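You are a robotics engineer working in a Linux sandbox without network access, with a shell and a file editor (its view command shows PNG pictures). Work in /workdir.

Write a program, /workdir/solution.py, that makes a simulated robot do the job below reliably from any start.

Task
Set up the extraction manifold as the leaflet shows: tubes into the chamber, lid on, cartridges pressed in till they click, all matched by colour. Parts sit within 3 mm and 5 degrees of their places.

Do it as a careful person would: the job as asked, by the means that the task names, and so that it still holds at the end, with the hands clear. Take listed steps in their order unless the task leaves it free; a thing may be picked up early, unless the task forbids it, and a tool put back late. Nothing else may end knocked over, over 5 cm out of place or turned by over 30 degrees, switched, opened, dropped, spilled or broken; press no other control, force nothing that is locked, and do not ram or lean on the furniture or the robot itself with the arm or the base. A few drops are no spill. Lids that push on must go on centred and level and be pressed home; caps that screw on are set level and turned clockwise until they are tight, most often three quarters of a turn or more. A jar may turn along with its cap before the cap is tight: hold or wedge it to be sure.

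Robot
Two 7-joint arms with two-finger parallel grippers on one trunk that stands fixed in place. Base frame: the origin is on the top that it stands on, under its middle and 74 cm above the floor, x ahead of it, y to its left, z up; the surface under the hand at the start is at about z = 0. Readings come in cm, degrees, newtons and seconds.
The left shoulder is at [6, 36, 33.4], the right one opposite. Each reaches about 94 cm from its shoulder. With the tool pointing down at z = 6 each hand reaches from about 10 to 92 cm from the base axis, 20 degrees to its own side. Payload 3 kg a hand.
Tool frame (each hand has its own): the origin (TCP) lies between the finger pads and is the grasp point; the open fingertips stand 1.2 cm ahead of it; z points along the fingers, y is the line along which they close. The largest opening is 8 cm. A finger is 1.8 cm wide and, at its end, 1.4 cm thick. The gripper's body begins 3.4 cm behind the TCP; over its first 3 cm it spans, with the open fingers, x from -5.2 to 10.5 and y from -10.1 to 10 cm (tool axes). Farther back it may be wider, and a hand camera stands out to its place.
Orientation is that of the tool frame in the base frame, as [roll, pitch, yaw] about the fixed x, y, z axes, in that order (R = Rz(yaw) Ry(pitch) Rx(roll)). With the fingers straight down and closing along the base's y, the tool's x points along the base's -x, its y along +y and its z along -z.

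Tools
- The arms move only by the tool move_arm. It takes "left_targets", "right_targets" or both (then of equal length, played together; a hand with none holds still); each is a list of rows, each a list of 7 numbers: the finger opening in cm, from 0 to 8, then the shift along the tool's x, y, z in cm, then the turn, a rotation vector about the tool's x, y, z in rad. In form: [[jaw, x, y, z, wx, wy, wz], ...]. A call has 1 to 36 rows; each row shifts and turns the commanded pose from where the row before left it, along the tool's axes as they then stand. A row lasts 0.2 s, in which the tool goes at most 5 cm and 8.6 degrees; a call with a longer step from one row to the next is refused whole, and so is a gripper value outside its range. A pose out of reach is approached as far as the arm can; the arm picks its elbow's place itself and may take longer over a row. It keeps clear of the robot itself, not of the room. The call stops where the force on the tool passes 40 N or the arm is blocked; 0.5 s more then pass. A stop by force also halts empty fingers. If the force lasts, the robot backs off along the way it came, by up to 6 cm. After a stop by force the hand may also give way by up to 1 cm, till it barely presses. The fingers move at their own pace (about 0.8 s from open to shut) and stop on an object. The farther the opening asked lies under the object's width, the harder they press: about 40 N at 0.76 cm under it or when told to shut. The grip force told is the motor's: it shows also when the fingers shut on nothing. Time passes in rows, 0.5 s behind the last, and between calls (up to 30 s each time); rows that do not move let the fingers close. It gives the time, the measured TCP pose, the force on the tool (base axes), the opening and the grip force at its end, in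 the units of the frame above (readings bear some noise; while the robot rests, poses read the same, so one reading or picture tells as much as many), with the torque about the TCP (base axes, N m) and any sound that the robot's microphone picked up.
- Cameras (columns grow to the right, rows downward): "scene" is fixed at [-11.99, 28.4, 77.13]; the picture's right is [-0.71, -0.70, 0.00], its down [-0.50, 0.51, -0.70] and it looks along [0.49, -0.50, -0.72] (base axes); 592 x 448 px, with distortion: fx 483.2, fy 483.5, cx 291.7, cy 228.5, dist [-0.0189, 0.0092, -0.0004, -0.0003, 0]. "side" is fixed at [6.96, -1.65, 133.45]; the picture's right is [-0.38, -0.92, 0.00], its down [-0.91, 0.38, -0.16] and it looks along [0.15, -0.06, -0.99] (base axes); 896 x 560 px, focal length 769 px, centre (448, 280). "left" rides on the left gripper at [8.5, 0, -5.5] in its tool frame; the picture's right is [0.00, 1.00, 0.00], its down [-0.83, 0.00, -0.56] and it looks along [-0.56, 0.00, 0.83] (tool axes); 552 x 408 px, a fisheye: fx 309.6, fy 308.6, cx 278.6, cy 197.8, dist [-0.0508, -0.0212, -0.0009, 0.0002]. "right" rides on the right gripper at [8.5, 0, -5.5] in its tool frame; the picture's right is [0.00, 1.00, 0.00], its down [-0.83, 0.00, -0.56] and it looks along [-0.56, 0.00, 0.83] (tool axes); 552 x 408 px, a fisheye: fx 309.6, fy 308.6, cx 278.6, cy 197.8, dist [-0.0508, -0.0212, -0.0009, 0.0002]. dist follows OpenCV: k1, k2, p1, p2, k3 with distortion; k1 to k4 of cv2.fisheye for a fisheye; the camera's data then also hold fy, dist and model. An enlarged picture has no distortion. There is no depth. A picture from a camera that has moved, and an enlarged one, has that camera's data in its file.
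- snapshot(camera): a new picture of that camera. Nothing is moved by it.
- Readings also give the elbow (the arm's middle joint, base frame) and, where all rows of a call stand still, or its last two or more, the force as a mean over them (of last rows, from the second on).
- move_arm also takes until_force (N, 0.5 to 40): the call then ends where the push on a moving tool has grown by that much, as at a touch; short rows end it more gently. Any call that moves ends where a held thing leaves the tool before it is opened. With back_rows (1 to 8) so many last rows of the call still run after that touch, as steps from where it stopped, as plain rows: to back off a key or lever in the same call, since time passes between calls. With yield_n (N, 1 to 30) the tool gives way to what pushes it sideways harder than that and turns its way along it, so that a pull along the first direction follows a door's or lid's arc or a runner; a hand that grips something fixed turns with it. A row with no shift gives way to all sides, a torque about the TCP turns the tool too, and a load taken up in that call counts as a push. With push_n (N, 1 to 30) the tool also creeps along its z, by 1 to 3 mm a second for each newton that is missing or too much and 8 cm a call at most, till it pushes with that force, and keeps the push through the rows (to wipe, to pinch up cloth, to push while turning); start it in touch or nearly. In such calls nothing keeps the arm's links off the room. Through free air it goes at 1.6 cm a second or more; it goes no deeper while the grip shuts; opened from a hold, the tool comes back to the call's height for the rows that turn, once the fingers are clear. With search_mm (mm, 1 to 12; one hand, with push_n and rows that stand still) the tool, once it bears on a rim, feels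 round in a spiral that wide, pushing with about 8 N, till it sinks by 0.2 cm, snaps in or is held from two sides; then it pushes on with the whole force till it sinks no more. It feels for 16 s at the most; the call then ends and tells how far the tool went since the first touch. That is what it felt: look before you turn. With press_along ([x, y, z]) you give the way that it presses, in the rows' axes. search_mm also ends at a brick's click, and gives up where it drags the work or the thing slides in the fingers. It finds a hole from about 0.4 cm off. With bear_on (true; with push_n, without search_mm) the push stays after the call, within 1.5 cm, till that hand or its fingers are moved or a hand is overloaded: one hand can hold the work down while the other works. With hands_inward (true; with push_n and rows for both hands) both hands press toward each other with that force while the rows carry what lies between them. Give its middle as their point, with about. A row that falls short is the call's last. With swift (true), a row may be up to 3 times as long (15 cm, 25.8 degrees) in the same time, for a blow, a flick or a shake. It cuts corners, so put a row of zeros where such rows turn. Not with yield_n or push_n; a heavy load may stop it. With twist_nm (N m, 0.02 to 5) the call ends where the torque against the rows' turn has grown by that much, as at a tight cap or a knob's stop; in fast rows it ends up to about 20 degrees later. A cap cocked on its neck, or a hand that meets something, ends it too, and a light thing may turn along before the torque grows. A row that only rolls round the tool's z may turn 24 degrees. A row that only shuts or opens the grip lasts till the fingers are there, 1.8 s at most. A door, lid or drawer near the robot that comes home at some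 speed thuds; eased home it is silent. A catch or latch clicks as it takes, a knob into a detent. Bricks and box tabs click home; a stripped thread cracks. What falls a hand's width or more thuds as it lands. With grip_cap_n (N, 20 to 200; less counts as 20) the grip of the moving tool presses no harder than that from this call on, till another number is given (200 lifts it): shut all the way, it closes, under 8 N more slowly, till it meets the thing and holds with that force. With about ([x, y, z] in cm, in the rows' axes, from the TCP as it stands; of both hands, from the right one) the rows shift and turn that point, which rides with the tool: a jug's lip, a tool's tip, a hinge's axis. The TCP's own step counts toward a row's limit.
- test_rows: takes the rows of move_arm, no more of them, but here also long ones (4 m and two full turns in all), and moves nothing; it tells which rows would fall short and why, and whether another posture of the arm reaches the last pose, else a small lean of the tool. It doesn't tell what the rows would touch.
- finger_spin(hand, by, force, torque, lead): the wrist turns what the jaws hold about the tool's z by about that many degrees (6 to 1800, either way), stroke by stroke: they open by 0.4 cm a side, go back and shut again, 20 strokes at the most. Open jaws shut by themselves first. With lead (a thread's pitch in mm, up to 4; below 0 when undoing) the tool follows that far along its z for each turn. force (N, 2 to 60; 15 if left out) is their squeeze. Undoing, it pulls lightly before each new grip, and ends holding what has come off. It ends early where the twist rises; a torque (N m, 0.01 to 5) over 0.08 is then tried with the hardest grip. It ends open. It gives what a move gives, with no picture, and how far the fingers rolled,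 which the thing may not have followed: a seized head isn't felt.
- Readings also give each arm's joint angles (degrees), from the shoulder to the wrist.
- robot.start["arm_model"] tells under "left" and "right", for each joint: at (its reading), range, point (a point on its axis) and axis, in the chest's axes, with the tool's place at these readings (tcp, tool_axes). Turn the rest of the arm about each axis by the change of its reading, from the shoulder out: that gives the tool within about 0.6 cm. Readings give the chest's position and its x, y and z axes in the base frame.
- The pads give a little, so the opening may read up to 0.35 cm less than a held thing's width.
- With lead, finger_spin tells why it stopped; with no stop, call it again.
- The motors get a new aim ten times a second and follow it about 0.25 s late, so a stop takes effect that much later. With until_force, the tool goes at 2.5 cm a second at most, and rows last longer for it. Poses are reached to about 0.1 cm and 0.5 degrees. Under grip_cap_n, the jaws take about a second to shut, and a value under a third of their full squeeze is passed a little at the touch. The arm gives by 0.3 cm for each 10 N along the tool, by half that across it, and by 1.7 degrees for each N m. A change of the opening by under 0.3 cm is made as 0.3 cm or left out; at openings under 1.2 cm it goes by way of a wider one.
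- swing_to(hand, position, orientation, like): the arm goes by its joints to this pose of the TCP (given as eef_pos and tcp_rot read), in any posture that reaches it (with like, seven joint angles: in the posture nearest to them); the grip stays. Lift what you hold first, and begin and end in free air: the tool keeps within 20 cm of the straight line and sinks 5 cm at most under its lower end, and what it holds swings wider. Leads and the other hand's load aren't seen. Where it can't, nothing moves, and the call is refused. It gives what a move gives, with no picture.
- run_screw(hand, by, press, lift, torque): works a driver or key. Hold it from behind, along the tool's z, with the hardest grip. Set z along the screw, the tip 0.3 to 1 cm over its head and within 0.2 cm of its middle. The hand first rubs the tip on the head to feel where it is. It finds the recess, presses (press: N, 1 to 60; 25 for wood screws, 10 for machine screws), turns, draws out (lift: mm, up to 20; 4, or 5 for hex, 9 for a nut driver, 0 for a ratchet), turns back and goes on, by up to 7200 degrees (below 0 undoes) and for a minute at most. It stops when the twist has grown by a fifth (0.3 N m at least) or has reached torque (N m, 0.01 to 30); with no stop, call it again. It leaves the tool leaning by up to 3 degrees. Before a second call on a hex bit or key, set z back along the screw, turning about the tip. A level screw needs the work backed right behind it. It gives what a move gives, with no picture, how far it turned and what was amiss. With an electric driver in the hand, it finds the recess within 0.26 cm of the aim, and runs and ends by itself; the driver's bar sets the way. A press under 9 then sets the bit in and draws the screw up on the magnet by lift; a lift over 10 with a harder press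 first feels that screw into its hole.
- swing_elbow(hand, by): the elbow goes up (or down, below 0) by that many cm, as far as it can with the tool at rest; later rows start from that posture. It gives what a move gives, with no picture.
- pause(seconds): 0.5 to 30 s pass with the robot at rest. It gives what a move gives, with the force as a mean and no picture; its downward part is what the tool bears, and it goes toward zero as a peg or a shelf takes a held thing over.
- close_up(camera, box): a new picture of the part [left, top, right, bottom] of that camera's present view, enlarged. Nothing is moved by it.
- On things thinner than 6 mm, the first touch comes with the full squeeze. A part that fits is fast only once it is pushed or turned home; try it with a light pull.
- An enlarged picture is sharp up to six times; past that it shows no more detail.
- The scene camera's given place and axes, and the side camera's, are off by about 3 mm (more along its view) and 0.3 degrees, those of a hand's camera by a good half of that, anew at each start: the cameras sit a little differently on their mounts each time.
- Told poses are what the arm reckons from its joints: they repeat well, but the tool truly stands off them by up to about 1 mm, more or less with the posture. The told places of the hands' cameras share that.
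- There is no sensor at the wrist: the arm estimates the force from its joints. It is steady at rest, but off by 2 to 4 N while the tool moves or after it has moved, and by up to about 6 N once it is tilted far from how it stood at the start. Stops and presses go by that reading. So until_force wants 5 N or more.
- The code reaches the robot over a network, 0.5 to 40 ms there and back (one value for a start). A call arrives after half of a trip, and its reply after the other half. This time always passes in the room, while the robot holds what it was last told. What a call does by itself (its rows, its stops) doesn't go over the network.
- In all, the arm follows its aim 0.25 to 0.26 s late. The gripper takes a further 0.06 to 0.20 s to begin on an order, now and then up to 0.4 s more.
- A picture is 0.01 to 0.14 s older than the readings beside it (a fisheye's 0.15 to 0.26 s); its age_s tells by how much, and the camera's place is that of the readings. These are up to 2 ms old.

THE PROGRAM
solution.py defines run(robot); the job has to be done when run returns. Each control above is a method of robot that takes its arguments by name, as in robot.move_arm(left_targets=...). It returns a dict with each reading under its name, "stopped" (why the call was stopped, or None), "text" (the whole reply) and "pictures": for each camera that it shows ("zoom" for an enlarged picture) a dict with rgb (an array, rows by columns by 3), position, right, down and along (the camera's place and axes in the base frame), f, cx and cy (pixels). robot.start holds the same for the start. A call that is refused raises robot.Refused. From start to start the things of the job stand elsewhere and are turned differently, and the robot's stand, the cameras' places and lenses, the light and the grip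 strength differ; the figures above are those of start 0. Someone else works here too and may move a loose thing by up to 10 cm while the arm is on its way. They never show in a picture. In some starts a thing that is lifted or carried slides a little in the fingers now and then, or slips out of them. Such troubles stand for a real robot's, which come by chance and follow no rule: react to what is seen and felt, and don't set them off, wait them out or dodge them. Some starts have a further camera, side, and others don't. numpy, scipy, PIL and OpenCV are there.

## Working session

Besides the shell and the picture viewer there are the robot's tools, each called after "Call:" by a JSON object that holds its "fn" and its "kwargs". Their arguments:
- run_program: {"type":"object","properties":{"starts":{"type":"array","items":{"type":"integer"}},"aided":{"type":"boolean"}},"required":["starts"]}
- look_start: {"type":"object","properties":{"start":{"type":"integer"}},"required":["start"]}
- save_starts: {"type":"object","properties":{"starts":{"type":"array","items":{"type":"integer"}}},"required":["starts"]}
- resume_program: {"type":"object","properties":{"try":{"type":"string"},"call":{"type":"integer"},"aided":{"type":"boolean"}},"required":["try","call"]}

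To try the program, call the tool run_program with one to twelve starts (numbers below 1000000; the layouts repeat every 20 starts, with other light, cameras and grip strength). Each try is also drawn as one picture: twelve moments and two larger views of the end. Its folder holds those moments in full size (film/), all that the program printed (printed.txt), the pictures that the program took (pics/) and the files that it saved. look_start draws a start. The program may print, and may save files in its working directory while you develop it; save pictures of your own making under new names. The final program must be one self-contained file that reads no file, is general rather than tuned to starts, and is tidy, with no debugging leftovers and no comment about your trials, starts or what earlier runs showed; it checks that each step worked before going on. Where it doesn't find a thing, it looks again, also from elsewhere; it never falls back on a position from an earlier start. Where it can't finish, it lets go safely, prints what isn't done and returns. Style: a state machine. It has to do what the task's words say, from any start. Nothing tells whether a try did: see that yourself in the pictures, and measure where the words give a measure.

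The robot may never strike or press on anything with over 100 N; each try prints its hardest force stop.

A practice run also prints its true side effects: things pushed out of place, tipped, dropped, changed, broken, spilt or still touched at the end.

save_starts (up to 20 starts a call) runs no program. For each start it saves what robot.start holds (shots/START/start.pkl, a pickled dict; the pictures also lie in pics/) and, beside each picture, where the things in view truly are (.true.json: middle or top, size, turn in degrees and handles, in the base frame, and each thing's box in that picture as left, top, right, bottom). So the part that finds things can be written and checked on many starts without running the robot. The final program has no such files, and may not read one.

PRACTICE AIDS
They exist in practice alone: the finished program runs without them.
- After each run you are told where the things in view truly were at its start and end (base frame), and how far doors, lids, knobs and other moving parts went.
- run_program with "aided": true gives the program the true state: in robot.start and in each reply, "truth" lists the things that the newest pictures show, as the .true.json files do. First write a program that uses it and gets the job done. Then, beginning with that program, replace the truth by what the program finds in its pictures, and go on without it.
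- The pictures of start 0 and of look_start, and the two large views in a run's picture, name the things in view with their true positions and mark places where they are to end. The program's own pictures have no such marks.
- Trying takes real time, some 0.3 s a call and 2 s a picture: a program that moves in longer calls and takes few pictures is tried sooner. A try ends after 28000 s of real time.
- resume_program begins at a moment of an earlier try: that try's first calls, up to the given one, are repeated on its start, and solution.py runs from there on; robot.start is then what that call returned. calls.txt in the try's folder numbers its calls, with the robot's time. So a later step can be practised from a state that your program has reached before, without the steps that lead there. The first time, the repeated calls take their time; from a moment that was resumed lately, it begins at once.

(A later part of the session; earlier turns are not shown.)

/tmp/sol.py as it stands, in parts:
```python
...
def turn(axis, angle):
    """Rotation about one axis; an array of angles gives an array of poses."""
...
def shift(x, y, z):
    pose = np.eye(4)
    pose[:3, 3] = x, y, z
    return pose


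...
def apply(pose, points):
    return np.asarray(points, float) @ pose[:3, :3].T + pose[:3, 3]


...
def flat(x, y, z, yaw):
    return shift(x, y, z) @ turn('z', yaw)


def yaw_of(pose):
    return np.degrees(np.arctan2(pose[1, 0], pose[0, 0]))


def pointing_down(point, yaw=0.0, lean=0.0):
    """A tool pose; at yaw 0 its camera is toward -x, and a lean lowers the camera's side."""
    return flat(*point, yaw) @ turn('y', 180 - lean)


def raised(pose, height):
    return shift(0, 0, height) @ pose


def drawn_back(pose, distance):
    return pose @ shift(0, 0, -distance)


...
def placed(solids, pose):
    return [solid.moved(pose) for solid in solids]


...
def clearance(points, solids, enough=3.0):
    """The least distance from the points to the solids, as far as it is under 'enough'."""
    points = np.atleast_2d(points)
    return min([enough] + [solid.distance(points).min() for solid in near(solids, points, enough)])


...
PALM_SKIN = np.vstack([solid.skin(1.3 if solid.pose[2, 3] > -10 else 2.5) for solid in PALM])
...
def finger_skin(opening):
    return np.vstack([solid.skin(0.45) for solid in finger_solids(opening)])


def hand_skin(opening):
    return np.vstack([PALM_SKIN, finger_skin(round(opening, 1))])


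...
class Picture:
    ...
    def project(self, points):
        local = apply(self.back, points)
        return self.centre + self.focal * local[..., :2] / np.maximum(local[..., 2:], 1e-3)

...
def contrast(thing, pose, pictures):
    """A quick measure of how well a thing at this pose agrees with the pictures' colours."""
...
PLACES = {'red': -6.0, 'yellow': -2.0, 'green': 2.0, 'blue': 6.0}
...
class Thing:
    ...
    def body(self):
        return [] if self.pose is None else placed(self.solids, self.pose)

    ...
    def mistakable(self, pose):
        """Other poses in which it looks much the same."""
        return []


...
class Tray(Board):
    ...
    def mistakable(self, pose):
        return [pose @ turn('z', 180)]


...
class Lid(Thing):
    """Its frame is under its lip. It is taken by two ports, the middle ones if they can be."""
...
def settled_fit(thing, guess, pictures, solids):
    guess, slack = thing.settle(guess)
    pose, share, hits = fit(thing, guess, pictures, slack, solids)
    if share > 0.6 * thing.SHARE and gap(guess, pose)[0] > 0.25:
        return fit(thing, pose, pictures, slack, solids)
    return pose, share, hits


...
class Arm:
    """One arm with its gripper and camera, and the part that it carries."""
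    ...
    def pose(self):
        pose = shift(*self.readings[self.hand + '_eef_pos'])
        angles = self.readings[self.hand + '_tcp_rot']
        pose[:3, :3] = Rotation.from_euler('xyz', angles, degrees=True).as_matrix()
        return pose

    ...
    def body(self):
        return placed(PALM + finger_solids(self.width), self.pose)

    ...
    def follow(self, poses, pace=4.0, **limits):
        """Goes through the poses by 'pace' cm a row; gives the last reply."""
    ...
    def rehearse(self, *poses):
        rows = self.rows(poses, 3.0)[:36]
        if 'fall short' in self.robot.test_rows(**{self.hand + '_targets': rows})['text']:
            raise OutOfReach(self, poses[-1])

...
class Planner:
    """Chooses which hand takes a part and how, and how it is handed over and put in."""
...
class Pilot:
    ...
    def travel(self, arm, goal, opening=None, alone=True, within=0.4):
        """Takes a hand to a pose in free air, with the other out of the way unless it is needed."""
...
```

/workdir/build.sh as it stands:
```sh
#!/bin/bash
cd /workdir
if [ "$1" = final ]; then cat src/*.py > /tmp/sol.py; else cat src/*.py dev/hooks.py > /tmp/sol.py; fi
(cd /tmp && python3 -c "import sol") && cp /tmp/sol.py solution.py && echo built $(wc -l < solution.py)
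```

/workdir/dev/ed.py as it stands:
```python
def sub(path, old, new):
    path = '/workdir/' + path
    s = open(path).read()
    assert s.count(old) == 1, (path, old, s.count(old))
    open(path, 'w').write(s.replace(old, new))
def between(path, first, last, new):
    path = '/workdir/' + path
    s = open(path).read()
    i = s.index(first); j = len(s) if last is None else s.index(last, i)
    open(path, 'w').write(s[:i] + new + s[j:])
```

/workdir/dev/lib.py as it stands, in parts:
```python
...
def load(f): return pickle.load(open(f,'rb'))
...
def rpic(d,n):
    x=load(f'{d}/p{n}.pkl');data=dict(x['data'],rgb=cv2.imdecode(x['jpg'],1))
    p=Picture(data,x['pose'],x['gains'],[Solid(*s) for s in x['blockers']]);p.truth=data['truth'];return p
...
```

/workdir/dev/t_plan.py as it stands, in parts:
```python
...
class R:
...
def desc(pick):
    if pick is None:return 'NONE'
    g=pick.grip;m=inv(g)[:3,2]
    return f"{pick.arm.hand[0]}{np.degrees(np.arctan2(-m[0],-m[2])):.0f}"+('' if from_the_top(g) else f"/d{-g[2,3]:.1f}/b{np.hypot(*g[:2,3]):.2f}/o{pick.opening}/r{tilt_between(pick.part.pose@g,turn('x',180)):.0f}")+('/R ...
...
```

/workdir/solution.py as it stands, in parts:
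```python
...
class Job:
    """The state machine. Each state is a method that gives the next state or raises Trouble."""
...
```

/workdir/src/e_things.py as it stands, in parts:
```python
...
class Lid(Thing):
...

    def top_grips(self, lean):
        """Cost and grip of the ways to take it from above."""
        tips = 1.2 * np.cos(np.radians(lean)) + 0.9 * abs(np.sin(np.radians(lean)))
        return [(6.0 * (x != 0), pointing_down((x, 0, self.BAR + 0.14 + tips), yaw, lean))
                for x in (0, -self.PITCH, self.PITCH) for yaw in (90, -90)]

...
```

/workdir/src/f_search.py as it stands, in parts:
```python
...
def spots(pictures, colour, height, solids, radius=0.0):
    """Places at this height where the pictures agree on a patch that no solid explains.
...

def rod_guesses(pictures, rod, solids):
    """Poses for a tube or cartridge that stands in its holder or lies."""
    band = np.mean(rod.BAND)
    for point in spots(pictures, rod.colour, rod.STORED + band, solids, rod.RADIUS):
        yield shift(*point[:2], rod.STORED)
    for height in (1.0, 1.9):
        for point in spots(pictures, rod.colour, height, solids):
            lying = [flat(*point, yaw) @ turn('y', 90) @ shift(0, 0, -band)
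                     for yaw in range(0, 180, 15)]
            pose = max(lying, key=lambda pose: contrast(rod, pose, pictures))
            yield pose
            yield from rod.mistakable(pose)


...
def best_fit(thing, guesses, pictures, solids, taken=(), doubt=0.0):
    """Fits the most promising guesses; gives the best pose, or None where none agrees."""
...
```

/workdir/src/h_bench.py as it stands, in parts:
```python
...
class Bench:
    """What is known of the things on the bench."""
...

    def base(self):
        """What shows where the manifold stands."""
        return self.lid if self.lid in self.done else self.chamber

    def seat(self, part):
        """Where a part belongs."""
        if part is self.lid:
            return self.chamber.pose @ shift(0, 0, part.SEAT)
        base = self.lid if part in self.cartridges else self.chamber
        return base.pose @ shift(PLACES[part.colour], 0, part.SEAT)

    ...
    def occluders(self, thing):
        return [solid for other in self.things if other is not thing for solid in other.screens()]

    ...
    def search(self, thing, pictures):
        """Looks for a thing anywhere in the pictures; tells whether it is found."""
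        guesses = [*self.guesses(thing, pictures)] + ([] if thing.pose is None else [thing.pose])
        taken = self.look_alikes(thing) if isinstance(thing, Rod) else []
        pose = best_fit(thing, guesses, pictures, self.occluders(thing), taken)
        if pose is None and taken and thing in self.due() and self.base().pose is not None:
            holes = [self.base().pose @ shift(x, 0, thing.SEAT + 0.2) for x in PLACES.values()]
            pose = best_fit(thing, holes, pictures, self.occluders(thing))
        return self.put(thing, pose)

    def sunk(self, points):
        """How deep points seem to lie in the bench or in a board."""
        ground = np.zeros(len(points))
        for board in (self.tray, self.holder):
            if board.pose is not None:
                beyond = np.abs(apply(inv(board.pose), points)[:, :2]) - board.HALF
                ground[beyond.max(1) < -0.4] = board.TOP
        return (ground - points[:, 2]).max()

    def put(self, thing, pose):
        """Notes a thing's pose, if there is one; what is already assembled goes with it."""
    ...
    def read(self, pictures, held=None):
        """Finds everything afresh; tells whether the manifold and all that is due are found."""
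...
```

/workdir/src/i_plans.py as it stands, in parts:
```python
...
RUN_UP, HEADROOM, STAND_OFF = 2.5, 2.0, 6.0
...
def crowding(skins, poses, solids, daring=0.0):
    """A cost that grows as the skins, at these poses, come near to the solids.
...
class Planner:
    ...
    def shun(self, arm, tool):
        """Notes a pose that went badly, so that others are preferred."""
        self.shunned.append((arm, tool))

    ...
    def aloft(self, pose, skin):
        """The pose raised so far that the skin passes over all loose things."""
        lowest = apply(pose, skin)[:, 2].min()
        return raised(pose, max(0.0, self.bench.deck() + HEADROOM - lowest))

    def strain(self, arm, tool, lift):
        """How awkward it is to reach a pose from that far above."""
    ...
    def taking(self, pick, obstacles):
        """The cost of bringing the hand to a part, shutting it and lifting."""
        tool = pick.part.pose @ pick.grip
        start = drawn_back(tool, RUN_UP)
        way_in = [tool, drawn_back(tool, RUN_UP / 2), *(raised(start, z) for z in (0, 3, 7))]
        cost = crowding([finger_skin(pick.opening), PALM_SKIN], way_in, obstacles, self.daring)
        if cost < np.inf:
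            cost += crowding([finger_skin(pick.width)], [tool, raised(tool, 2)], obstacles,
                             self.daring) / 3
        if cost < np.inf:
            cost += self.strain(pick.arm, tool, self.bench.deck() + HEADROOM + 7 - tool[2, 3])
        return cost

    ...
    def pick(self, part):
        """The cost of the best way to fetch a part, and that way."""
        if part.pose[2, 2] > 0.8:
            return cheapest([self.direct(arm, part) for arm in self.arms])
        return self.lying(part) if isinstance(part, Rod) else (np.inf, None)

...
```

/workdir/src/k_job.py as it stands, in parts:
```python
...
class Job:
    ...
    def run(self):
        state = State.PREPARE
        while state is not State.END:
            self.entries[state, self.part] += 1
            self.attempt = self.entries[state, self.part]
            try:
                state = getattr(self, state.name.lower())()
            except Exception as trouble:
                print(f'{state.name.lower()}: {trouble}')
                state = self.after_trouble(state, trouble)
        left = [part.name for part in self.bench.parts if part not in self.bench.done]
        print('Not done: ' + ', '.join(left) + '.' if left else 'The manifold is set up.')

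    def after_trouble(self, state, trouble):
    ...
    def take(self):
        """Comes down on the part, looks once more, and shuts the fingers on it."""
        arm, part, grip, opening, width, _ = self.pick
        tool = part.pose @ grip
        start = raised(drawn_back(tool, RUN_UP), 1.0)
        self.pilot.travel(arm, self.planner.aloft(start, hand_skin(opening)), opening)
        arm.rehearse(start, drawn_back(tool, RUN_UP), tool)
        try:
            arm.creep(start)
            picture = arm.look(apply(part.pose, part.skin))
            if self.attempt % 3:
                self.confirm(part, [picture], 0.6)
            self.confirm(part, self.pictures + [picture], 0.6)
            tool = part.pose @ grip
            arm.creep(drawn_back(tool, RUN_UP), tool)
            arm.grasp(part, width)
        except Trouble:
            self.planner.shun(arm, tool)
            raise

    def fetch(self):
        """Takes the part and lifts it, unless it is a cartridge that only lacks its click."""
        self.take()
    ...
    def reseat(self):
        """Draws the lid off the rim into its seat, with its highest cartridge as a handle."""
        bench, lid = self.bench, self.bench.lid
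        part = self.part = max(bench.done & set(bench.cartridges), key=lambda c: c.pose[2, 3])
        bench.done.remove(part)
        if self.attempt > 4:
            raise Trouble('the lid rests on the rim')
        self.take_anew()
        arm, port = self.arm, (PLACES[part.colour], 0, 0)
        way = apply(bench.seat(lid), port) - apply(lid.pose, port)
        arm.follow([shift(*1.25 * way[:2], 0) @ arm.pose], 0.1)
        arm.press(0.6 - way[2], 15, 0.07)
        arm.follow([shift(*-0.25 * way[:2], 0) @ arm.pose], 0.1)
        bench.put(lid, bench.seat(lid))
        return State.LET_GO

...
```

```bash
cd /workdir && export OMP_NUM_THREADS=1 OPENBLAS_NUM_THREADS=1 && cp -r src /tmp/src_v2b && python3 - <<'E'
exec(open('dev/ed.py').read())
sub('src/h_bench.py', '''    def base(self):
''', '''    def standing(self):
        """The cartridges that are in."""
        return [part for part in self.cartridges if part in self.done]

    def base(self):
''')
sub('src/i_plans.py', '''        """The cost of bringing the hand to a part, shutting it and lifting."""
        tool = pick.part.pose @ pick.grip
        start = drawn_back(tool, RUN_UP)
        way_in = [tool, drawn_back(tool, RUN_UP / 2), *(raised(start, z) for z in (0, 3, 7))]
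        cost = crowding([finger_skin(pick.opening), PALM_SKIN], way_in, obstacles, self.daring)
''', '''        """The cost of bringing the hand to a part, shutting it and lifting.

        Nothing is dared near the cartridges that are in, for they tilt at a touch.
        """
        tool, skins = pick.part.pose @ pick.grip, [finger_skin(pick.opening), PALM_SKIN]
        start = drawn_back(tool, RUN_UP)
        way_in = [tool, drawn_back(tool, RUN_UP / 2), *(raised(start, z) for z in (0, 3, 7, 11))]
        cost = crowding(skins, way_in, obstacles, self.daring)
        for part in self.bench.standing() if self.daring and cost < np.inf else ():
            cost += crowding(skins, way_in, part.body())
''')
sub('src/k_job.py', '''        self.pilot.travel(arm, self.planner.aloft(start, hand_skin(opening)), opening)
        arm.rehearse(start, drawn_back(tool, RUN_UP), tool)
''', '''        above = self.planner.aloft(start, hand_skin(opening))
        self.pilot.travel(arm, above, opening)
        arm.rehearse(start, drawn_back(tool, RUN_UP), tool)
''')
sub('src/k_job.py', '''            self.planner.shun(arm, tool)
            raise
''', '''            self.planner.shun(arm, tool)
            way_back = (drawn_back(tool, RUN_UP), start)
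            arm.follow([pose for pose in way_back if pose[2, 3] > arm.pose[2, 3]] + [above], 1.0)
            raise
''')
sub('src/k_job.py', '''        """Comes down on the part, looks once more, and shuts the fingers on it."""
''', '''        """Comes down on the part, looks once more and grasps it, or goes back the way it came."""
''')
sub('src/k_job.py', '''max(bench.done & set(bench.cartridges), key=lambda c: c.pose[2, 3])''', '''max(bench.standing(), key=lambda cartridge: cartridge.pose[2, 3])''')
sub('src/k_job.py', '''        left = [part.name for part in self.bench.parts if part not in self.bench.done]
        print('Not done: ' + ', '.join(left) + '.' if left else 'The manifold is set up.')
''', '''        sure = () if self.bench.lost else self.bench.done
        left = [part.name for part in self.bench.parts if part not in sure]
        print('Not done: ' + ', '.join(left) + '.' if left else 'The manifold is set up.')
''')
E
awk 'length>100' src/*.py; sed -n 1110,1130p runs/054_start247/log.txt | cut -c1-200; grep -n "DROP" runs/054_start247/log.txt; cat src/d_pictures.py | sed -n 1,110p
```

```text
   #645 t1218 l  n24  [40.92 45.96 37.95] F [-0.2, 0.8, -1.3] w 7.96 q[48,-58,-48,142,-40,86,-89]  
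   #646 t1220 l swing_elbow n0 {'hand': 'left', 'by': 9.345351337303953} [40.96 45.98 37.96] F [-0.3, -0.2, -1.4] w 7.96 q[6,-37,-19,145,-12,71,-115]  
   #649 t1223 l  n8  [40.96 25.97 38.1 ] F [0.6, 1.7, -2.2] w 7.96 q[17,-35,-1,145,0,70,-94]  
   #652 t1226 l  n8  [40.9   5.99 37.9 ] F [-0.4, 2.0, -0.8] w 7.96 q[25,-18,14,130,5,67,-73]  
   #655 t1229 l  n6  [ 41.05 -14.06  37.9 ] F [0.7, 0.3, -1.8] w 7.96   
  POSTURE want [ 55.   9.  -0. 100.   0.  71. -55.] got [ 33.  10.  24.  99.  -5.  72. -52.] [41.00 -14.00 38.00|z -0.000 -0.000 -1.00|yaw 70.0] off 0.1/0
  read [579, 582, 585, 588, 594, 597, 600, 603, 606, 609, 612, 615, 621, 624, 627, 630, 633, 636, 639, 642, 648, 651, 654, 657] 48s
     chamber [27.34 0.19 -0.06|z 0.003 -0.000 1.00|yaw -154.8]
     leaflet [44.31 -3.40 -0.00|z -0.002 0.000 1.00|yaw -0.1]
     tray [24.26 -25.50 -0.16|z 0.005 -0.000 1.00|yaw -73.2]
     tube holder [28.58 27.27 -0.23|z -0.001 -0.006 1.00|yaw 61.3]
     blue tube [21.94 -2.37 8.51|z 0.003 -0.000 1.00|yaw -154.8]
     green tube [25.56 -0.67 8.50|z 0.003 -0.000 1.00|yaw -154.8]
     yellow tube [29.18 1.04 8.49|z 0.003 -0.000 1.00|yaw -154.8]
     red tube [32.80 2.74 8.48|z 0.003 -0.000 1.00|yaw -154.8]
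     lid [27.30 0.20 8.94|z 0.002 -0.000 1.00|yaw -154.9]
     blue cartridge [21.88 -2.35 19.00|z 0.002 -0.000 1.00|yaw -154.9]
     green cartridge [25.50 -0.65 18.99|z 0.002 -0.000 1.00|yaw -154.9]
     yellow cartridge [29.13 1.05 18.99|z 0.002 -0.000 1.00|yaw -154.9]
     red cartridge None
== CHOOSE red cartridge #657 real 1749
425:  DROP lower blue tube
546:  DROP vantage lid
717:  DROP feel red cartridge


# --------------------------------------------------------------------------- pictures

COLOURS = ('blue', 'green', 'yellow', 'red')
TINTS = {'blue': (-0.3, -0.7, 1.0), 'green': (-0.7, 1.0, -0.3), 'yellow': (0.5, 0.5, -1.0),
         'red': (1.0, -0.7, -0.3), 'mint': (-2.0, 2.0, 0.0), 'light': (0.5, 0.5, 0.5),
         'dark': (-0.5, -0.5, -0.5), 'slate': (-1.2, -0.4, 0.8), 'any': (0.6, 0.6, 0.6)}
HUES = {'blue': (206, 240), 'green': (108, 155), 'yellow': (30, 58), 'red': (350, 378)}
FAINTEST = {'blue': 40, 'green': 22, 'yellow': 34, 'red': 38}


def edges(points, tangents, outward, tint):
    """Points of an outline; the tint is stronger on their inner side, 'any' on either."""
    columns = np.broadcast_arrays(points, tangents, outward, np.array(TINTS[tint]))
    return np.c_[np.hstack(columns), np.full(len(points), tint == 'any')]


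def line(a, b, outward, tint, count=8):
    along_it = ((np.arange(count) + 0.5) / count)[:, None]
    return edges(a + along_it * np.subtract(b, a), np.subtract(b, a), outward, tint)


def arc(centre, radius, tint, outward=(1, 0), middle=0.0, half=np.pi, count=24):
    """Part of a level circle; outward is given as (away from the centre, up)."""
    count = int(round(count * half / np.pi))
    angles = middle + half * (2 * np.arange(count) + 1 - count) / max(count, 1)
    spokes = np.stack([np.cos(angles), np.sin(angles), 0 * angles], 1)
    return edges(centre + radius * spokes, np.cross(UP, spokes),
                 outward[0] * spokes + outward[1] * UP, tint)


def frame(x, y, z, tint, outward=1, count=14):
    """A level rectangle by its half sizes."""
    corners = np.array([[x, y, z], [-x, y, z], [-x, -y, z], [x, -y, z]])
    return np.vstack([line(a, b, outward * (a + b) * [1, 1, 0], tint, count)
                      for a, b in zip(corners, np.roll(corners, 1, 0))])


class Barrel:
    """The lines that an upright cylinder shows to an eye."""

    def __init__(self, eye, radius, x=0.0):
        self.radius, self.foot = radius, np.array([x, 0.0, 0.0])
        self.facing = np.arctan2(eye[1], eye[0] - x)
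        self.half = np.arccos(min(1.0, radius / (np.hypot(eye[0] - x, eye[1]) + 1e-9)))

    def sides(self, low, high, tint, count=6):
        spokes = [np.array([np.cos(a), np.sin(a), 0]) for a in
                  (self.facing - self.half, self.facing + self.half)]
        return np.vstack([line(self.foot + self.radius * s + low * UP,
                               self.foot + self.radius * s + high * UP, s, tint,
                               count * (self.half > 0.3)) for s in spokes])

    def front(self, z, up, tint):
        return arc(self.foot + z * UP, self.radius, tint, (0, up), self.facing, 0.85 * self.half)

    def rear(self, z, up, tint):
        return arc(self.foot + z * UP, self.radius, tint, (0, up), self.facing + np.pi,
                   np.pi - 1.1 * self.half)


class Picture:
    """An enlarged, white-balanced picture with the camera's pose and what blocks its view."""

    def __init__(self, data, pose, gains, blockers=()):
        self.rgb = data['rgb'].astype(np.float32) * np.float32(gains)
        self.pose, self.back, self.eye = pose, inv(pose), pose[:3, 3]
        self.focal, self.centre = data['f'], np.array([data['cx'], data['cy']]) - 0.5
        self.blockers = list(blockers)
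        self.patches = functools.cache(self.find_patches)

    def project(self, points):
        local = apply(self.back, points)
        return self.centre + self.focal * local[..., :2] / np.maximum(local[..., 2:], 1e-3)

    def rays(self, pixels):
        local = np.c_[(pixels - self.centre) / self.focal, np.ones(len(pixels))]
        return unit(local @ self.pose[:3, :3].T)

    def on_level(self, pixels, height):
        rays = self.rays(pixels)
        return self.eye + rays * (height - self.eye[2]) / np.minimum(rays[:, 2:], -1e-3)

    def shows(self, points, solids=()):
        pixels = self.project(points)
        shown = ((pixels > 4) & (pixels < np.array(self.rgb.shape[1::-1]) - 5)).all(1)
        for solid in [*self.blockers, *solids]:
            if shown.any():
                shown[shown] = ~solid.hides(self.eye, points[shown], 0.04)
        return shown

    def colour_at(self, points):
        pixels = self.project(points).astype(np.float32)
        return cv2.remap(self.rgb, pixels[..., 0], pixels[..., 1], cv2.INTER_LINEAR,
                         borderMode=cv2.BORDER_REPLICATE)

    def find_patches(self, colour):
        """The middles of the patches of one colour."""
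        hue, saturation, value = cv2.split(cv2.cvtColor(
            cv2.GaussianBlur(self.rgb, (0, 0), 1.0), cv2.COLOR_RGB2HSV))
        first, last = HUES[colour]
        chroma = saturation * value * ((hue - first) % 360 < last - first)
        found = []
        for least in FAINTEST[colour] * np.array([1, 1.6, 2.3]):
            mask = (chroma > least).astype(np.uint8)
            _, _, stats, middles = cv2.connectedComponentsWithStats(mask)
            area = stats[1:, cv2.CC_STAT_AREA] / self.focal ** 2
            found.append(middles[1:][(area > 1e-4) & (area < 0.1)])
        return np.vstack(found)
```

```bash
cd /workdir && export OMP_NUM_THREADS=1 OPENBLAS_NUM_THREADS=1 && cat dev/mont.py && cat > dev/t_onlid.py <<'E'
import sys;sys.path.insert(0,'/workdir/dev')
from t_plan import *
d='/workdir/runs/054_start247'
P=[rpic(d,n) for n in (664, 667, 670, 673, 679, 682, 685, 688)]
for x in P[2].truth: print({k:x[k] for k in x if k in('name','centre','tilt','yaw','turn')})
ims=[]
for p in P:
    u=p.project(np.array([[29,1,12.]]))[0]
    if (u>0).all() and (u<p.rgb.shape[1::-1]).all():
        ims.append(cv2.resize(cv2.getRectSubPix(np.clip(p.rgb[:,:,::-1],0,255).astype(np.uint8),(400,400),tuple(u)),(400,400)))
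cv2.imwrite('/tmp/a.png',np.hstack(ims[:4]))
E
python3 dev/t_onlid.py
```

```text
import sys,cv2,numpy as np
def mont(files,out,cols=3,size=None,rot=False):
    ims=[cv2.imread(f) if isinstance(f,str) else f for f in files]
    if rot: ims=[i[::-1,::-1] for i in ims]
    if size: ims=[cv2.resize(i,None,fx=size/max(i.shape[:2]),fy=size/max(i.shape[:2]),interpolation=cv2.INTER_AREA if size<max(i.shape[:2]) else cv2.INTER_CUBIC) for i in ims]
    H=max(i.shape[0] for i in ims);W=max(i.shape[1] for i in ims)
    rows=(len(ims)+cols-1)//cols
    M=np.zeros((rows*H,cols*W,3),np.uint8)
    for k,i in enumerate(ims): M[k//cols*H:k//cols*H+i.shape[0],k%cols*W:k%cols*W+i.shape[1]]=i
    cv2.imwrite(out,M)
if __name__=='__main__':
    a=sys.argv
    mont(a[4:],a[1],int(a[2]),int(a[3]) or None)
{'name': 'manifold chamber', 'centre': [25.8, -0.6, 4.8], 'yaw': -155.0, 'tilt': 0}
{'name': 'collection tube', 'centre': [25.5, -0.7, 4.8], 'yaw': -169.0, 'tilt': 0}
{'name': 'collection tube', 'centre': [32.7, 2.7, 4.8], 'yaw': -93.0, 'tilt': 0}
{'name': 'collection tube', 'centre': [21.9, -2.4, 4.8], 'yaw': -103.0, 'tilt': 0}
{'name': 'collection tube', 'centre': [29.1, 1.0, 4.8], 'yaw': 176.0, 'tilt': 0}
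{'name': 'manifold lid', 'centre': [27.3, 0.2, 10.8], 'yaw': -155.0, 'tilt': 0}
{'name': 'extraction cartridge', 'centre': [21.9, -2.3, 15.4], 'yaw': -88.0, 'tilt': 0}
{'name': 'extraction cartridge', 'centre': [25.5, -0.6, 15.4], 'yaw': -88.0, 'tilt': 0}
{'name': 'extraction cartridge', 'centre': [29.1, 1.1, 15.4], 'yaw': 138.0, 'tilt': 0}
{'name': 'extraction cartridge', 'centre': [29.3, 4.8, 11.3], 'yaw': -65.0, 'tilt': 88}
{'name': 'manifold leaflet', 'centre': [54.0, -3.4, 13.3], 'yaw': -90.0, 'tilt': 0}
{'name': 'cartridge holder', 'centre': [24.2, -25.5, 1.0], 'yaw': -73.0, 'tilt': 0}
```

View /tmp/a.png

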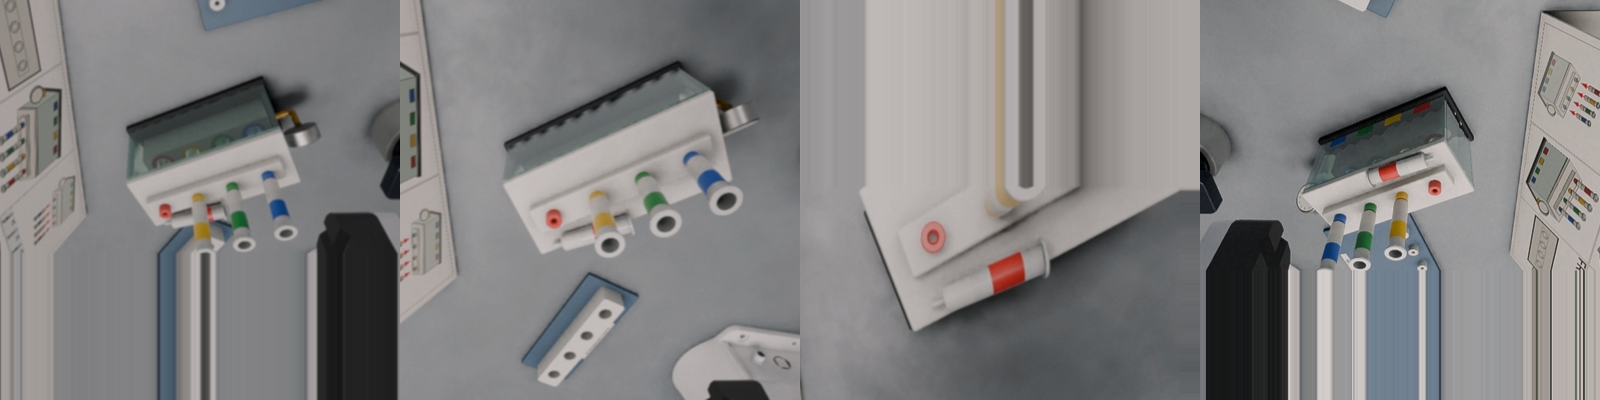

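```bash
cd /workdir && export OMP_NUM_THREADS=1 OPENBLAS_NUM_THREADS=1 && python3 - <<'E'
exec(open('dev/ed.py').read())
sub('src/f_search.py', '''def rod_guesses(pictures, rod, solids):
    """Poses for a tube or cartridge that stands in its holder or lies."""
    band = np.mean(rod.BAND)
    for point in spots(pictures, rod.colour, rod.STORED + band, solids, rod.RADIUS):
        yield shift(*point[:2], rod.STORED)
    for height in (1.0, 1.9):
        for point in spots(pictures, rod.colour, height, solids):
            lying = [flat(*point, yaw) @ turn('y', 90) @ shift(0, 0, -band)
                     for yaw in range(0, 180, 15)]
            pose = max(lying, key=lambda pose: contrast(rod, pose, pictures))
            yield pose
            yield from rod.mistakable(pose)
''', '''def lying_guesses(pictures, rod, points):
    """Poses for a tube or cartridge that lies with its band at one of the points."""
    for point in points:
        lying = [flat(*point, yaw) @ turn('y', 90) @ shift(0, 0, -np.mean(rod.BAND))
                 for yaw in range(0, 180, 15)]
        pose = max(lying, key=lambda pose: contrast(rod, pose, pictures))
        yield pose
        yield from rod.mistakable(pose)


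def rod_guesses(pictures, rod, solids):
    """Poses for a tube or cartridge that stands in its holder or lies low."""
    for point in spots(pictures, rod.colour, rod.STORED + np.mean(rod.BAND), solids, rod.RADIUS):
        yield shift(*point[:2], rod.STORED)
    for height in (1.0, 1.9):
        yield from lying_guesses(pictures, rod, spots(pictures, rod.colour, height, solids))
''')
sub('src/h_bench.py', '''            holes = [self.base().pose @ shift(x, 0, thing.SEAT + 0.2) for x in PLACES.values()]
            pose = best_fit(thing, holes, pictures, self.occluders(thing))
        return self.put(thing, pose)
''', '''            pose = best_fit(thing, self.at_the_manifold(thing, pictures), pictures,
                            self.occluders(thing))
        return self.put(thing, pose)

    def at_the_manifold(self, rod, pictures):
        """Poses for a rod that has come to stand in one of the holes, or to lie on the lid."""
        base = self.base()
        yield from (base.pose @ shift(x, 0, rod.SEAT + 0.2) for x in PLACES.values())
        if base is self.lid:
            points = spots(pictures, rod.colour, Lid.SEAT + Lid.PLATE + 0.9, [])
            yield from lying_guesses(pictures, rod,
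                                     [p for p in points if clearance(p, base.body()) < 1.5])
''')
E
cat > dev/t_onlid.py <<'E'
import sys;sys.path.insert(0,'/workdir/dev')
from t_plan import *
d='/workdir/runs/054_start247'
P=[rpic(d,n) for n in (664, 667, 670, 673, 679, 682, 685, 688)]
b=Bench(); b.chamber.pose=flat(27.3,.2,0,-155)
for p in b.tubes+[b.lid]+b.cartridges[:3]:
    p.pose=b.seat(p); b.done.add(p); b.placed.add(p)
print(b.read(P)); rod=b.cartridges[3]; print(rod.pose, None if rod.pose is None else apply(rod.pose,(0,0,-3.65)))
r=R(7);rd=dict(r.start);arms=[Arm(r,h,rd) for h in('right','left')];Pl=Planner(b,arms)
for dar in (0,.27,.54,.8):
    Pl.daring=dar; c,pick=Pl.pick(rod); print(dar,c,desc(pick))
E
python3 dev/t_onlid.py
```

```text
False
None NoneTraceback (most recent call last):
  File "/workdir/dev/t_onlid.py", line 11, in <module>
    Pl.daring=dar; c,pick=Pl.pick(rod); print(dar,c,desc(pick))
                          ~~~~~~~^^^^^
  File "/workdir/src/i_plans.py", line 232, in pick
    if part.pose[2, 2] > 0.8:
       ~~~~~~~~~^^^^^^
TypeError: 'NoneType' object is not subscriptable
```

```bash
cd /workdir && export OMP_NUM_THREADS=1 OPENBLAS_NUM_THREADS=1 && cat > dev/t_onlid.py <<'E'
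import sys;sys.path.insert(0,'/workdir/dev')
from t_plan import *
d='/workdir/runs/054_start247'
P=[rpic(d,n) for n in (664, 667, 670, 673, 679, 682, 685, 688)]
b=Bench(); b.chamber.pose=flat(27.3,.2,0,-155)
for p in b.tubes+[b.lid]+b.cartridges[:3]:
    p.pose=b.seat(p); b.done.add(p); b.placed.add(p)
print(b.read(P)); rod=b.cartridges[3]
pts=spots(P,'red',11.3,[]); print([p for p in pts if clearance(p,b.lid.body())<3])
for g in b.at_the_manifold(rod,P):
    pose,share,hits=settled_fit(rod,g,P,b.occluders(rod)); print(apply(g,(0,0,-3.65)),g[:3,2],'->',apply(pose,(0,0,-3.65)),pose[:3,2],round(share,2),hits)
true=flat(29.3,4.8,11.3,-155)@turn('y',88)@shift(0,0,3.65)
print('true',true[:3,2],settled_fit(rod,true,P,b.occluders(rod))[1:], apply(true,rod.MIDDLE))
rod.pose=true
r=R(7);rd=dict(r.start);arms=[Arm(r,h,rd) for h in('right','left')];Pl=Planner(b,arms)
for dar in (0,.27,.54,.8):
    Pl.daring=dar; c,pick=Pl.pick(rod); print(dar,c,desc(pick))
E
python3 dev/t_onlid.py
```

```text
False
[array([27.916,  4.288, 11.3  ]), array([32.711,  2.663, 11.3  ]), array([32.736,  3.278, 11.3  ])]
[32.78   2.764 15.541] [0.001 0.    1.   ] -> [32.781  2.785 15.579] [0.022 0.014 1.   ] 0.14 48.909804926951196
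[29.154  1.077 15.546] [0.001 0.    1.   ] -> [29.154  1.077 15.546] [0.001 0.    1.   ] 0.0 0.0
[25.527 -0.611 15.551] [0.001 0.    1.   ] -> [25.661 -0.712 15.554] [ 0.001 -0.     1.   ] 0.72 4.310770711635654
[21.901 -2.299 15.556] [0.001 0.    1.   ] -> [21.901 -2.299 15.556] [0.001 0.    1.   ] 0.0 0.0
[29.099  3.971 11.3  ] [-0.966  0.259  0.   ] -> [29.412  3.828 11.149] [-0.963  0.27  -0.005] 0.35 83.16743302362858
[26.685  4.618 11.3  ] [ 0.966 -0.259 -0.   ] -> [26.918  4.417 10.987] [ 0.976 -0.204  0.074] 0.28 91.93267175303815
[32.394  1.48  11.3  ] [0.259 0.966 0.   ] -> [32.179  1.546 11.247] [0.276 0.96  0.037] 0.2 56.37383368929166
[33.041  3.894 11.3  ] [-0.259 -0.966 -0.   ] -> [33.135  3.929 11.031] [-0.301 -0.95   0.079] 0.24 61.13259138960022
[31.675  2.665 11.3  ] [0.866 0.5   0.   ] -> [31.718  2.298 11.68 ] [ 0.777  0.625 -0.074] 0.26 60.191936460202186
[33.84   3.915 11.3  ] [-0.866 -0.5   -0.   ] -> [33.877  3.639 11.222] [-0.85  -0.519  0.09 ] 0.14 35.578038523077566
true [-0.906 -0.422  0.035] (np.float64(0.7372141471180631), np.float64(249.9155958730234)) [28.168  4.272 11.344]
0 16.68132957515362 r90/d5.9/b0.80/o2.3/r30
0.27 13.148100599591652 r90/d5.9/b0.80/o2.3/r30
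0.54 11.437072566866405 r90/d5.9/b0.80/o2.3/r20
0.8 9.812216392347613 r90/d5.9/b0.80/o2.3/r20
```

```bash
cd /workdir && export OMP_NUM_THREADS=1 OPENBLAS_NUM_THREADS=1 && cp /tmp/src_v2b/f_search.py src/f_search.py && python3 - <<'E'
exec(open('dev/ed.py').read())
sub('src/f_search.py', '''    band = np.mean(rod.BAND)
    for point in spots(pictures, rod.colour, rod.STORED + band, solids, rod.RADIUS):
''', '''    for point in spots(pictures, rod.colour, rod.STORED + np.mean(rod.BAND), solids, rod.RADIUS):
''')
sub('src/f_search.py', '''            lying = [flat(*point, yaw) @ turn('y', 90) @ shift(0, 0, -band)
                     for yaw in range(0, 180, 15)]
''', '''            lying = [rod.lying(point, yaw) for yaw in range(0, 180, 15)]
''')
sub('src/e_things.py', '''    def top_grips(self, lean):
        """Cost and grip of the ways to take it from above."""
        return [(0.0, pointing_down((0, 0, -self.GRIP), 0, lean))]
''', '''    def lying(self, point, yaw):
        """Its pose when it lies with the middle of its band at a point."""
        return flat(*point, yaw) @ turn('y', 90) @ shift(0, 0, -np.mean(self.BAND))

    def top_grips(self, lean):
        """Cost and grip of the ways to take it from above."""
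        return [(0.0, pointing_down((0, 0, -self.GRIP), 0, lean))]
''')
between('src/h_bench.py', '''    def at_the_manifold(self''', '''    def sunk(self''', '''    def at_the_manifold(self, rod, pictures):
        """Poses for a rod that has come to stand in one of the holes, or to lie along the lid."""
        base, height = self.base(), Lid.SEAT + Lid.PLATE + rod.RADIUS
        yield from (base.pose @ shift(x, 0, rod.SEAT + 0.2) for x in PLACES.values())
        for point in spots(pictures, rod.colour, height, []) if base is self.lid else ():
            if clearance(point, base.body()) < 1.5:
                yield from (rod.lying(point, yaw_of(base.pose) + way) for way in (0, 180))

''')
E
awk 'length>100' src/*.py; python3 dev/t_onlid.py; sed -n 735,750p runs/054_start247/calls.txt; grep -n "== " runs/054_start247/log.txt | sed -n '/#4[0-9][0-9] /p' | tail -n 14; sed -n 715,730p runs/054_start247/log.txt | cut -c1-200
```

```text
True
[array([27.916,  4.288, 11.3  ]), array([32.711,  2.663, 11.3  ]), array([32.736,  3.278, 11.3  ])]
[32.78   2.764 15.541] [0.001 0.    1.   ] -> [32.781  2.785 15.579] [0.022 0.014 1.   ] 0.14 48.909804926951196
[29.154  1.077 15.546] [0.001 0.    1.   ] -> [29.154  1.077 15.546] [0.001 0.    1.   ] 0.0 0.0
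[25.527 -0.611 15.551] [0.001 0.    1.   ] -> [25.661 -0.712 15.554] [ 0.001 -0.     1.   ] 0.72 4.310770711635654
[21.901 -2.299 15.556] [0.001 0.    1.   ] -> [21.901 -2.299 15.556] [0.001 0.    1.   ] 0.0 0.0
[29.004  4.789 11.2  ] [-0.907 -0.422  0.   ] -> [29.268  4.841 11.176] [-0.931 -0.365  0.019] 0.74 250.04899049539355
[26.782  3.755 11.2  ] [0.907 0.422 0.   ] -> [26.998  3.963 11.223] [0.93  0.366 0.039] 0.49 164.276983543467
[33.813  3.116 11.2  ] [-0.907 -0.422  0.   ] -> [32.886  2.118  9.63 ] [-0.928 -0.276  0.252] 0.41 6.075840556213089
[31.591  2.083 11.2  ] [0.907 0.422 0.   ] -> [31.13   1.811 11.641] [ 0.906  0.408 -0.114] 0.27 35.91075212261985
[33.862  4.017 11.2  ] [-0.907 -0.422  0.   ] -> [33.74   3.795 10.929] [-0.902 -0.431  0.015] 0.12 26.086411826821525
[31.641  2.983 11.2  ] [0.907 0.422 0.   ] -> [31.673  2.364 11.585] [ 0.797  0.595 -0.108] 0.24 48.29244211190775
true [-0.906 -0.422  0.035] (np.float64(0.7372141471180631), np.float64(249.9155958730234)) [28.168  4.272 11.344]
0 16.68132957515362 r90/d5.9/b0.80/o2.3/r30
0.27 13.148100599591652 r90/d5.9/b0.80/o2.3/r30
0.54 11.437072566866405 r90/d5.9/b0.80/o2.3/r20
0.8 9.812216392347613 r90/d5.9/b0.80/o2.3/r20
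735 1425.9 s pause
736 1426.0 s close_up
737 1428.1 s move_arm
738 1429.1 s pause
739 1429.2 s close_up
740 1431.1 s move_arm
741 1432.1 s pause
742 1432.1 s close_up
743 1463.5 s move_arm
744 1468.8 s move_arm
745 1470.4 s swing_to
746 1475.1 s move_arm
747 1476.8 s swing_elbow
748 1477.9 s pause
749 1477.9 s close_up
750 1480.4 s move_arm
826:== FETCH green cartridge #440 real 1191
838:== CHOOSE green cartridge #450 real 1207
839:== ALIGN green cartridge #450 real 1207
852:== FEEL green cartridge #460 real 1230
861:== PRESS green cartridge #464 real 1254
869:== PRESS green cartridge #467 real 1273
871:== LET_GO green cartridge #467 real 1273
875:== WITHDRAW green cartridge #470 real 1276
880:== CHECK green cartridge #474 real 1279
888:== CHOOSE green cartridge #481 real 1284
890:== INSPECT yellow cartridge #481 real 1290
902:== FETCH yellow cartridge #489 real 1311
917:== CHOOSE yellow cartridge #499 real 1331
918:== HAND_OVER yellow cartridge #499 real 1331
  inhand x -0.06 z +0.06 turned 0.5
  fit331 lid p[346] share 0.94 hits 101 moved 0.05/0.0 [27.23 0.24 8.96|z 0.000 0.001 1.00|yaw -154.5] ERR [-0.07  0.04 -0.04] tilt 0.0/0
  DROP feel red cartridge
   #347 t614 l  n10  [32.61  2.9  22.02] F [-0.9, 0.4, -0.8] w 0.0 q[35,-11,17,149,5,42,-2]  
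== RECOVER red cartridge #347 real 923
   #348 t615 l  n4  [32.58  2.88 25.47] F [-0.6, 1.1, -3.5] w 0.0   
   #349 t620 l  n22  [40.89 52.72 64.31] F [0.3, 0.5, -2.1] w 0.0 q[-2,-32,-15,104,-8,95,8]  
  POSTURE want [ 19. -36. -26. 104. -18.  98.  17.] got [ -2. -32. -15. 104.  -8.  95.   8.] [40.78 52.73 64.27|z 0.175 0.062 -0.98|yaw -154.7] off 0.1/0
   #350 t622 l swing_to n0 {'hand': 'left', 'position': [40.7812129413129, 52.72681828568045, 64.27287503381149], 'orientation': [-178.9628619121481, 10.648021520105063, -154.74399891662415], 'like': 
== SURVEY red cartridge #350 real 928
   #351 t626 r  n21  [ 33.99 -46.04  38.08] F [0.7, 0.1, 1.1] w 7.98 q[40,-70,-41,150,-38,93,-69]  
   #352 t628 r swing_elbow n0 {'hand': 'right', 'by': 10.175192061499843} [ 34.   -46.02  38.07] F [-0.1, 1.5, 0.6] w 7.98 q[-3,-50,-13,153,-10,77,-99]  
   #355 t632 r  n10  [ 33.98 -25.98  37.9 ] F [0.8, 0.8, 0.0] w 7.98 q[10,-49,8,154,6,76,-76]  
   #358 t635 r  n6  [33.91 -5.91 37.96] F [1.5, 0.7, 0.5] w 7.98   
  POSTURE want [ 44. -26.   2. 138.   1.  68. -44.] got [ 16. -30.  28. 137.  14.  70. -55.] [34.00 -6.00 38.00|z 0.000 0.000 -1.00|yaw -90.0] off 0.1/1
   #361 t638 r  n7  [33.99 14.01 38.  ] F [0.2, 0.9, 1.3] w 7.98   
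```

```bash
cd /workdir && export OMP_NUM_THREADS=1 OPENBLAS_NUM_THREADS=1 && python3 - <<'E'
exec(open('dev/ed.py').read())
between('src/i_plans.py', '''        tool, skins = pick.part.pose @ pick.grip''', '''        if cost < np.inf:
            cost += self.strain(pick.arm''', '''        tool, skins = pick.part.pose @ pick.grip, [finger_skin(pick.opening), PALM_SKIN]
        start = drawn_back(tool, RUN_UP)
        way_in = [tool, drawn_back(tool, RUN_UP / 2), *(raised(start, z) for z in (0, 3, 7))]
        cost = crowding(skins, way_in, obstacles, self.daring)
        if cost < np.inf:
            cost += crowding([finger_skin(pick.width)], [tool, raised(tool, 2)], obstacles,
                             self.daring) / 3
        if cost < np.inf:
            past = [raised(pose, z) for pose in (tool, start) for z in range(0, 16, 3)]
            standing = [solid for part in self.bench.standing() for solid in part.body()]
            cost += crowding(skins, past, standing) / 3
''')
E
sed -n '/def taking/,/def placing/p' src/i_plans.py; python3 dev/t_onlid.py | tail -n 4; (time python3 dev/t_plan.py) 2>&1 | tail -n 26
```

```text
    def taking(self, pick, obstacles):
        """The cost of bringing the hand to a part, shutting it and lifting.

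        Nothing is dared near the cartridges that are in, for they tilt at a touch.
        """
        tool, skins = pick.part.pose @ pick.grip, [finger_skin(pick.opening), PALM_SKIN]
        start = drawn_back(tool, RUN_UP)
        way_in = [tool, drawn_back(tool, RUN_UP / 2), *(raised(start, z) for z in (0, 3, 7))]
        cost = crowding(skins, way_in, obstacles, self.daring)
        if cost < np.inf:
            cost += crowding([finger_skin(pick.width)], [tool, raised(tool, 2)], obstacles,
                             self.daring) / 3
        if cost < np.inf:
            past = [raised(pose, z) for pose in (tool, start) for z in range(0, 16, 3)]
            standing = [solid for part in self.bench.standing() for solid in part.body()]
            cost += crowding(skins, past, standing) / 3
        if cost < np.inf:
            cost += self.strain(pick.arm, tool, self.bench.deck() + HEADROOM + 7 - tool[2, 3])
        return cost

    def placing(self, arm, part, held):
0 16.739854258496138 r90/d5.9/b0.80/o2.3/r30
0.27 13.031051232906618 r90/d5.9/b0.80/o2.3/r30
0.54 10.770095409463883 r90/d5.4/b0.80/o2.3/r20
0.8 9.23053556699843 r90/d5.4/b0.80/o2.3/r20
0 rC:l-10=4.6 12
1 14
2 bC:l105/d5.0/b0.77/o2.8/r8=5.7 rC:l90/d5.9/b0.65/o2.8/r1=9.1 23
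3 rC:l90/d5.4/b0.50/o2.8/r4=3.9 bC:r90/d1.2/b0.65/o2.3/r2/REGRIP=12.3 ->(34,-6) bC:l90/d4.8/b0.65/o2.8/r0=2.6 43
5 rC:l75/d5.2/b0.63/o2.8/r5=5.8 19
4 yC:l135/d3.6/b0.65/o8.0/r9/REGRIP=13.4 ->(38,20) yC:r90/d4.8/b0.65/o2.8/r0=3.2 rC:l135/d3.6/b0.65/o8.0/r3/REGRIP=15.4 ->(38,-32) rC:r75/d5.2/b0.63/o2.8/r15=5.3 43
7 yC:r-105/d6.1/b0.77/o2.8/r18=6.9 18
8 bT:r0=4.1 12
6 gC:r90/d5.4/b0.65/o2.8/r17=4.6 rC:r105/d4.4/b0.63/o2.8/r27=4.7 yC:l75/d4.6/b0.77/o2.8/r10=10.4 47
9 gC:l90/d5.4/b0.65/o2.8/r4=5.1 20
11 bT:l0=4.2 yC:l10=4.5 rC:r20=4.6 17
10 gC:r75/d1.0/b0.63/o2.8/r18/REGRIP=10.2 ->(42,-42) gC:r90/d4.8/b0.65/o2.8/r0=4.0 24
13 14
12 rC:l90/d4.8/b0.65/o2.8/r3=5.8 23
14 lL:l0=5.5 17
15 rC:l75/d5.7/b0.63/o2.8/r4=5.2 yC:l90/d5.9/b0.65/o2.8/r1=5.5 25
16 rC:l10=4.0 bC:l-90/d1.2/b0.65/o2.8/r2/REGRIP=9.7 ->(38,-32) bC:r90/d4.8/b0.65/o2.8/r0=5.1 29
17 rC:r75/d5.3/b0.48/o2.8/r33=4.1 26
18 bC:l105/d1.4/b0.63/o2.8/r16/REGRIP=10.6 ->(42,28) bC:l90/d4.8/b0.65/o2.8/r0=2.4 gC:r-105/d5.6/b0.63/o2.8/r19=3.5 rC:r75/d5.7/b0.77/o2.3/r13=12.9 54
19 rT:r0=4.1 rC:l90/d4.8/b0.65/o2.8/r4=3.7 bC:r135/d3.6/b0.80/o8.0/r10/REGRIP=14.7 ->(38,-26) bC:l90/d4.8/b0.65/o2.8/r0=3.2 43

real	4m22.883s
user	8m34.774s
sys	0m0.229s
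```

```bash
cd /workdir && grep -nE "^== (CHECK|CHOOSE|RECOVER|SURVEY)" runs/054_start247/log.txt | sed -n '/#5[0-9][0-9] /p' | head -20; sed -n 1034,1066p runs/054_start246/log.txt | grep -E "lid p|chamber|== " | cut -c1-200
cat > dev/x_247.py <<'E'

def run(robot):
    import pickle
    old = pickle.load(open('/workdir/shots/0/start.pkl', 'rb'))
    robot.start.setdefault('pictures', {})
    for h in ('left', 'right'):
        robot.start['pictures'][h] = robot.snapshot(camera=h)['pictures'][h]
    if 'arm_model' not in robot.start: robot.start['arm_model'] = old['arm_model']
    job = Job(robot); b = job.bench
    b.chamber.pose = flat(27.3, 0.2, 0, -155)
    for p in b.tubes + [b.lid] + b.cartridges[:3]:
        p.pose = b.seat(p); b.done.add(p); b.placed.add(p)
    job.run()
E
./build.sh && cat dev/x_247.py >> solution.py
```

```text
931:== CHOOSE yellow cartridge #513 real 1363
1026:== CHECK yellow cartridge #566 real 1530
1034:== CHOOSE yellow cartridge #573 real 1536
1036:== RECOVER red cartridge #573 real 1536
1039:== SURVEY red cartridge #575 real 1541
== LET_GO yellow cartridge #519 real 1431
== WITHDRAW yellow cartridge #522 real 1433
== CHECK yellow cartridge #526 real 1436
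  fit458 lid p[530, 533] share 0.93 hits 150 moved 0.07/0.1 [31.09 -2.41 8.97|z -0.000 -0.001 1.00|yaw 123.9] ERR [-0.01 -0.01 -0.03] tilt 0.1/0
  fit459 lid p[530, 533] share 0.92 hits 150 moved 0.02/0.3 [31.11 -2.40 8.97|z -0.004 -0.005 1.00|yaw 123.9] ERR [ 0.   -0.01 -0.03] tilt 0.4/0
== CHOOSE yellow cartridge #533 real 1441
== RECOVER blue cartridge #533 real 1444
== SURVEY blue cartridge #535 real 1449
built 2147
```

```bash
cd /workdir && wc -l solution.py && tail -n 14 solution.py && sed -n 571,578p runs/054_start247/calls.txt && ls runs | tail -n 3
```

```text
2160 solution.py
Arm.rehearse = _hrehearse

def run(robot):
    import pickle
    old = pickle.load(open('/workdir/shots/0/start.pkl', 'rb'))
    robot.start.setdefault('pictures', {})
    for h in ('left', 'right'):
        robot.start['pictures'][h] = robot.snapshot(camera=h)['pictures'][h]
    if 'arm_model' not in robot.start: robot.start['arm_model'] = old['arm_model']
    job = Job(robot); b = job.bench
    b.chamber.pose = flat(27.3, 0.2, 0, -155)
    for p in b.tubes + [b.lid] + b.cartridges[:3]:
        p.pose = b.seat(p); b.done.add(p); b.placed.add(p)
    job.run()
571 1054.3 s move_arm
572 1055.3 s pause
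573 1055.4 s close_up
574 1057.0 s move_arm
575 1062.3 s move_arm
576 1067.2 s move_arm
577 1068.9 s swing_elbow
578 1070.0 s pause
054_start245
054_start246
054_start247
```

Call:
{"fn": "resume_program", "kwargs": {"try": "054_start247", "call": 575, "aided": true}}

```text
start 247: the program ran to its end; ended at 1351 s after 159 calls; force stops 0; side effects: none; picture: runs/055_start247/film.png
truly, at the start (base frame, cm): manifold chamber middle [25.7, -0.6, 4.8], turned -155.0 degrees; collection tube middle [31.8, 33.1, 4.6], turned -119.0 degrees; collection tube middle [29.7, 29.3, 4.6], turned -119.0 degrees; collection tube middle [27.6, 25.4, 4.6], turned -119.0 degrees; collection tube middle [25.4, 21.6, 4.6], turned -119.0 degrees; manifold lid middle [22.7, -26.0, 2.6], turned -73.0 degrees; extraction cartridge middle [27.3, -17.7, 4.7], turned -73.0 degrees; extraction cartridge middle [28.6, -21.9, 4.7], turned -73.0 degrees; extraction cartridge middle [31.7, -28.8, 1.6], turned -87.0 degrees; extraction cartridge middle [31.1, -30.3, 4.7], turned -73.0 degrees; label tape roll middle [59.0, 49.0, 1.0], turned -90.0 degrees; manifold leaflet middle [54.0, -3.4, 13.3], turned -90.0 degrees; lens wipe box middle [59.0, -51.0, 3.5], turned -97.0 degrees; collection tube holder middle [28.6, 27.4, 1.7], turned -119.0 degrees
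truly, at the end (base frame, cm): manifold chamber middle [25.8, -0.6, 4.8], turned -155.0 degrees; collection tube middle [25.5, -0.7, 4.8], turned -169.0 degrees; collection tube middle [32.7, 2.7, 4.8], turned -93.0 degrees; collection tube middle [21.9, -2.4, 4.8], turned -103.0 degrees; collection tube middle [29.1, 1.0, 4.8], turned 176.0 degrees; manifold lid middle [27.3, 0.2, 10.8], turned -155.0 degrees; extraction cartridge middle [21.9, -2.4, 15.4], turned -88.0 degrees; extraction cartridge middle [25.5, -0.7, 15.4], turned -88.0 degrees; extraction cartridge middle [29.1, 1.0, 15.4], turned 138.0 degrees; extraction cartridge middle [32.7, 2.7, 15.4], turned -91.0 degrees
choose: the red cartridge cannot be reached
The manifold is set up.
```

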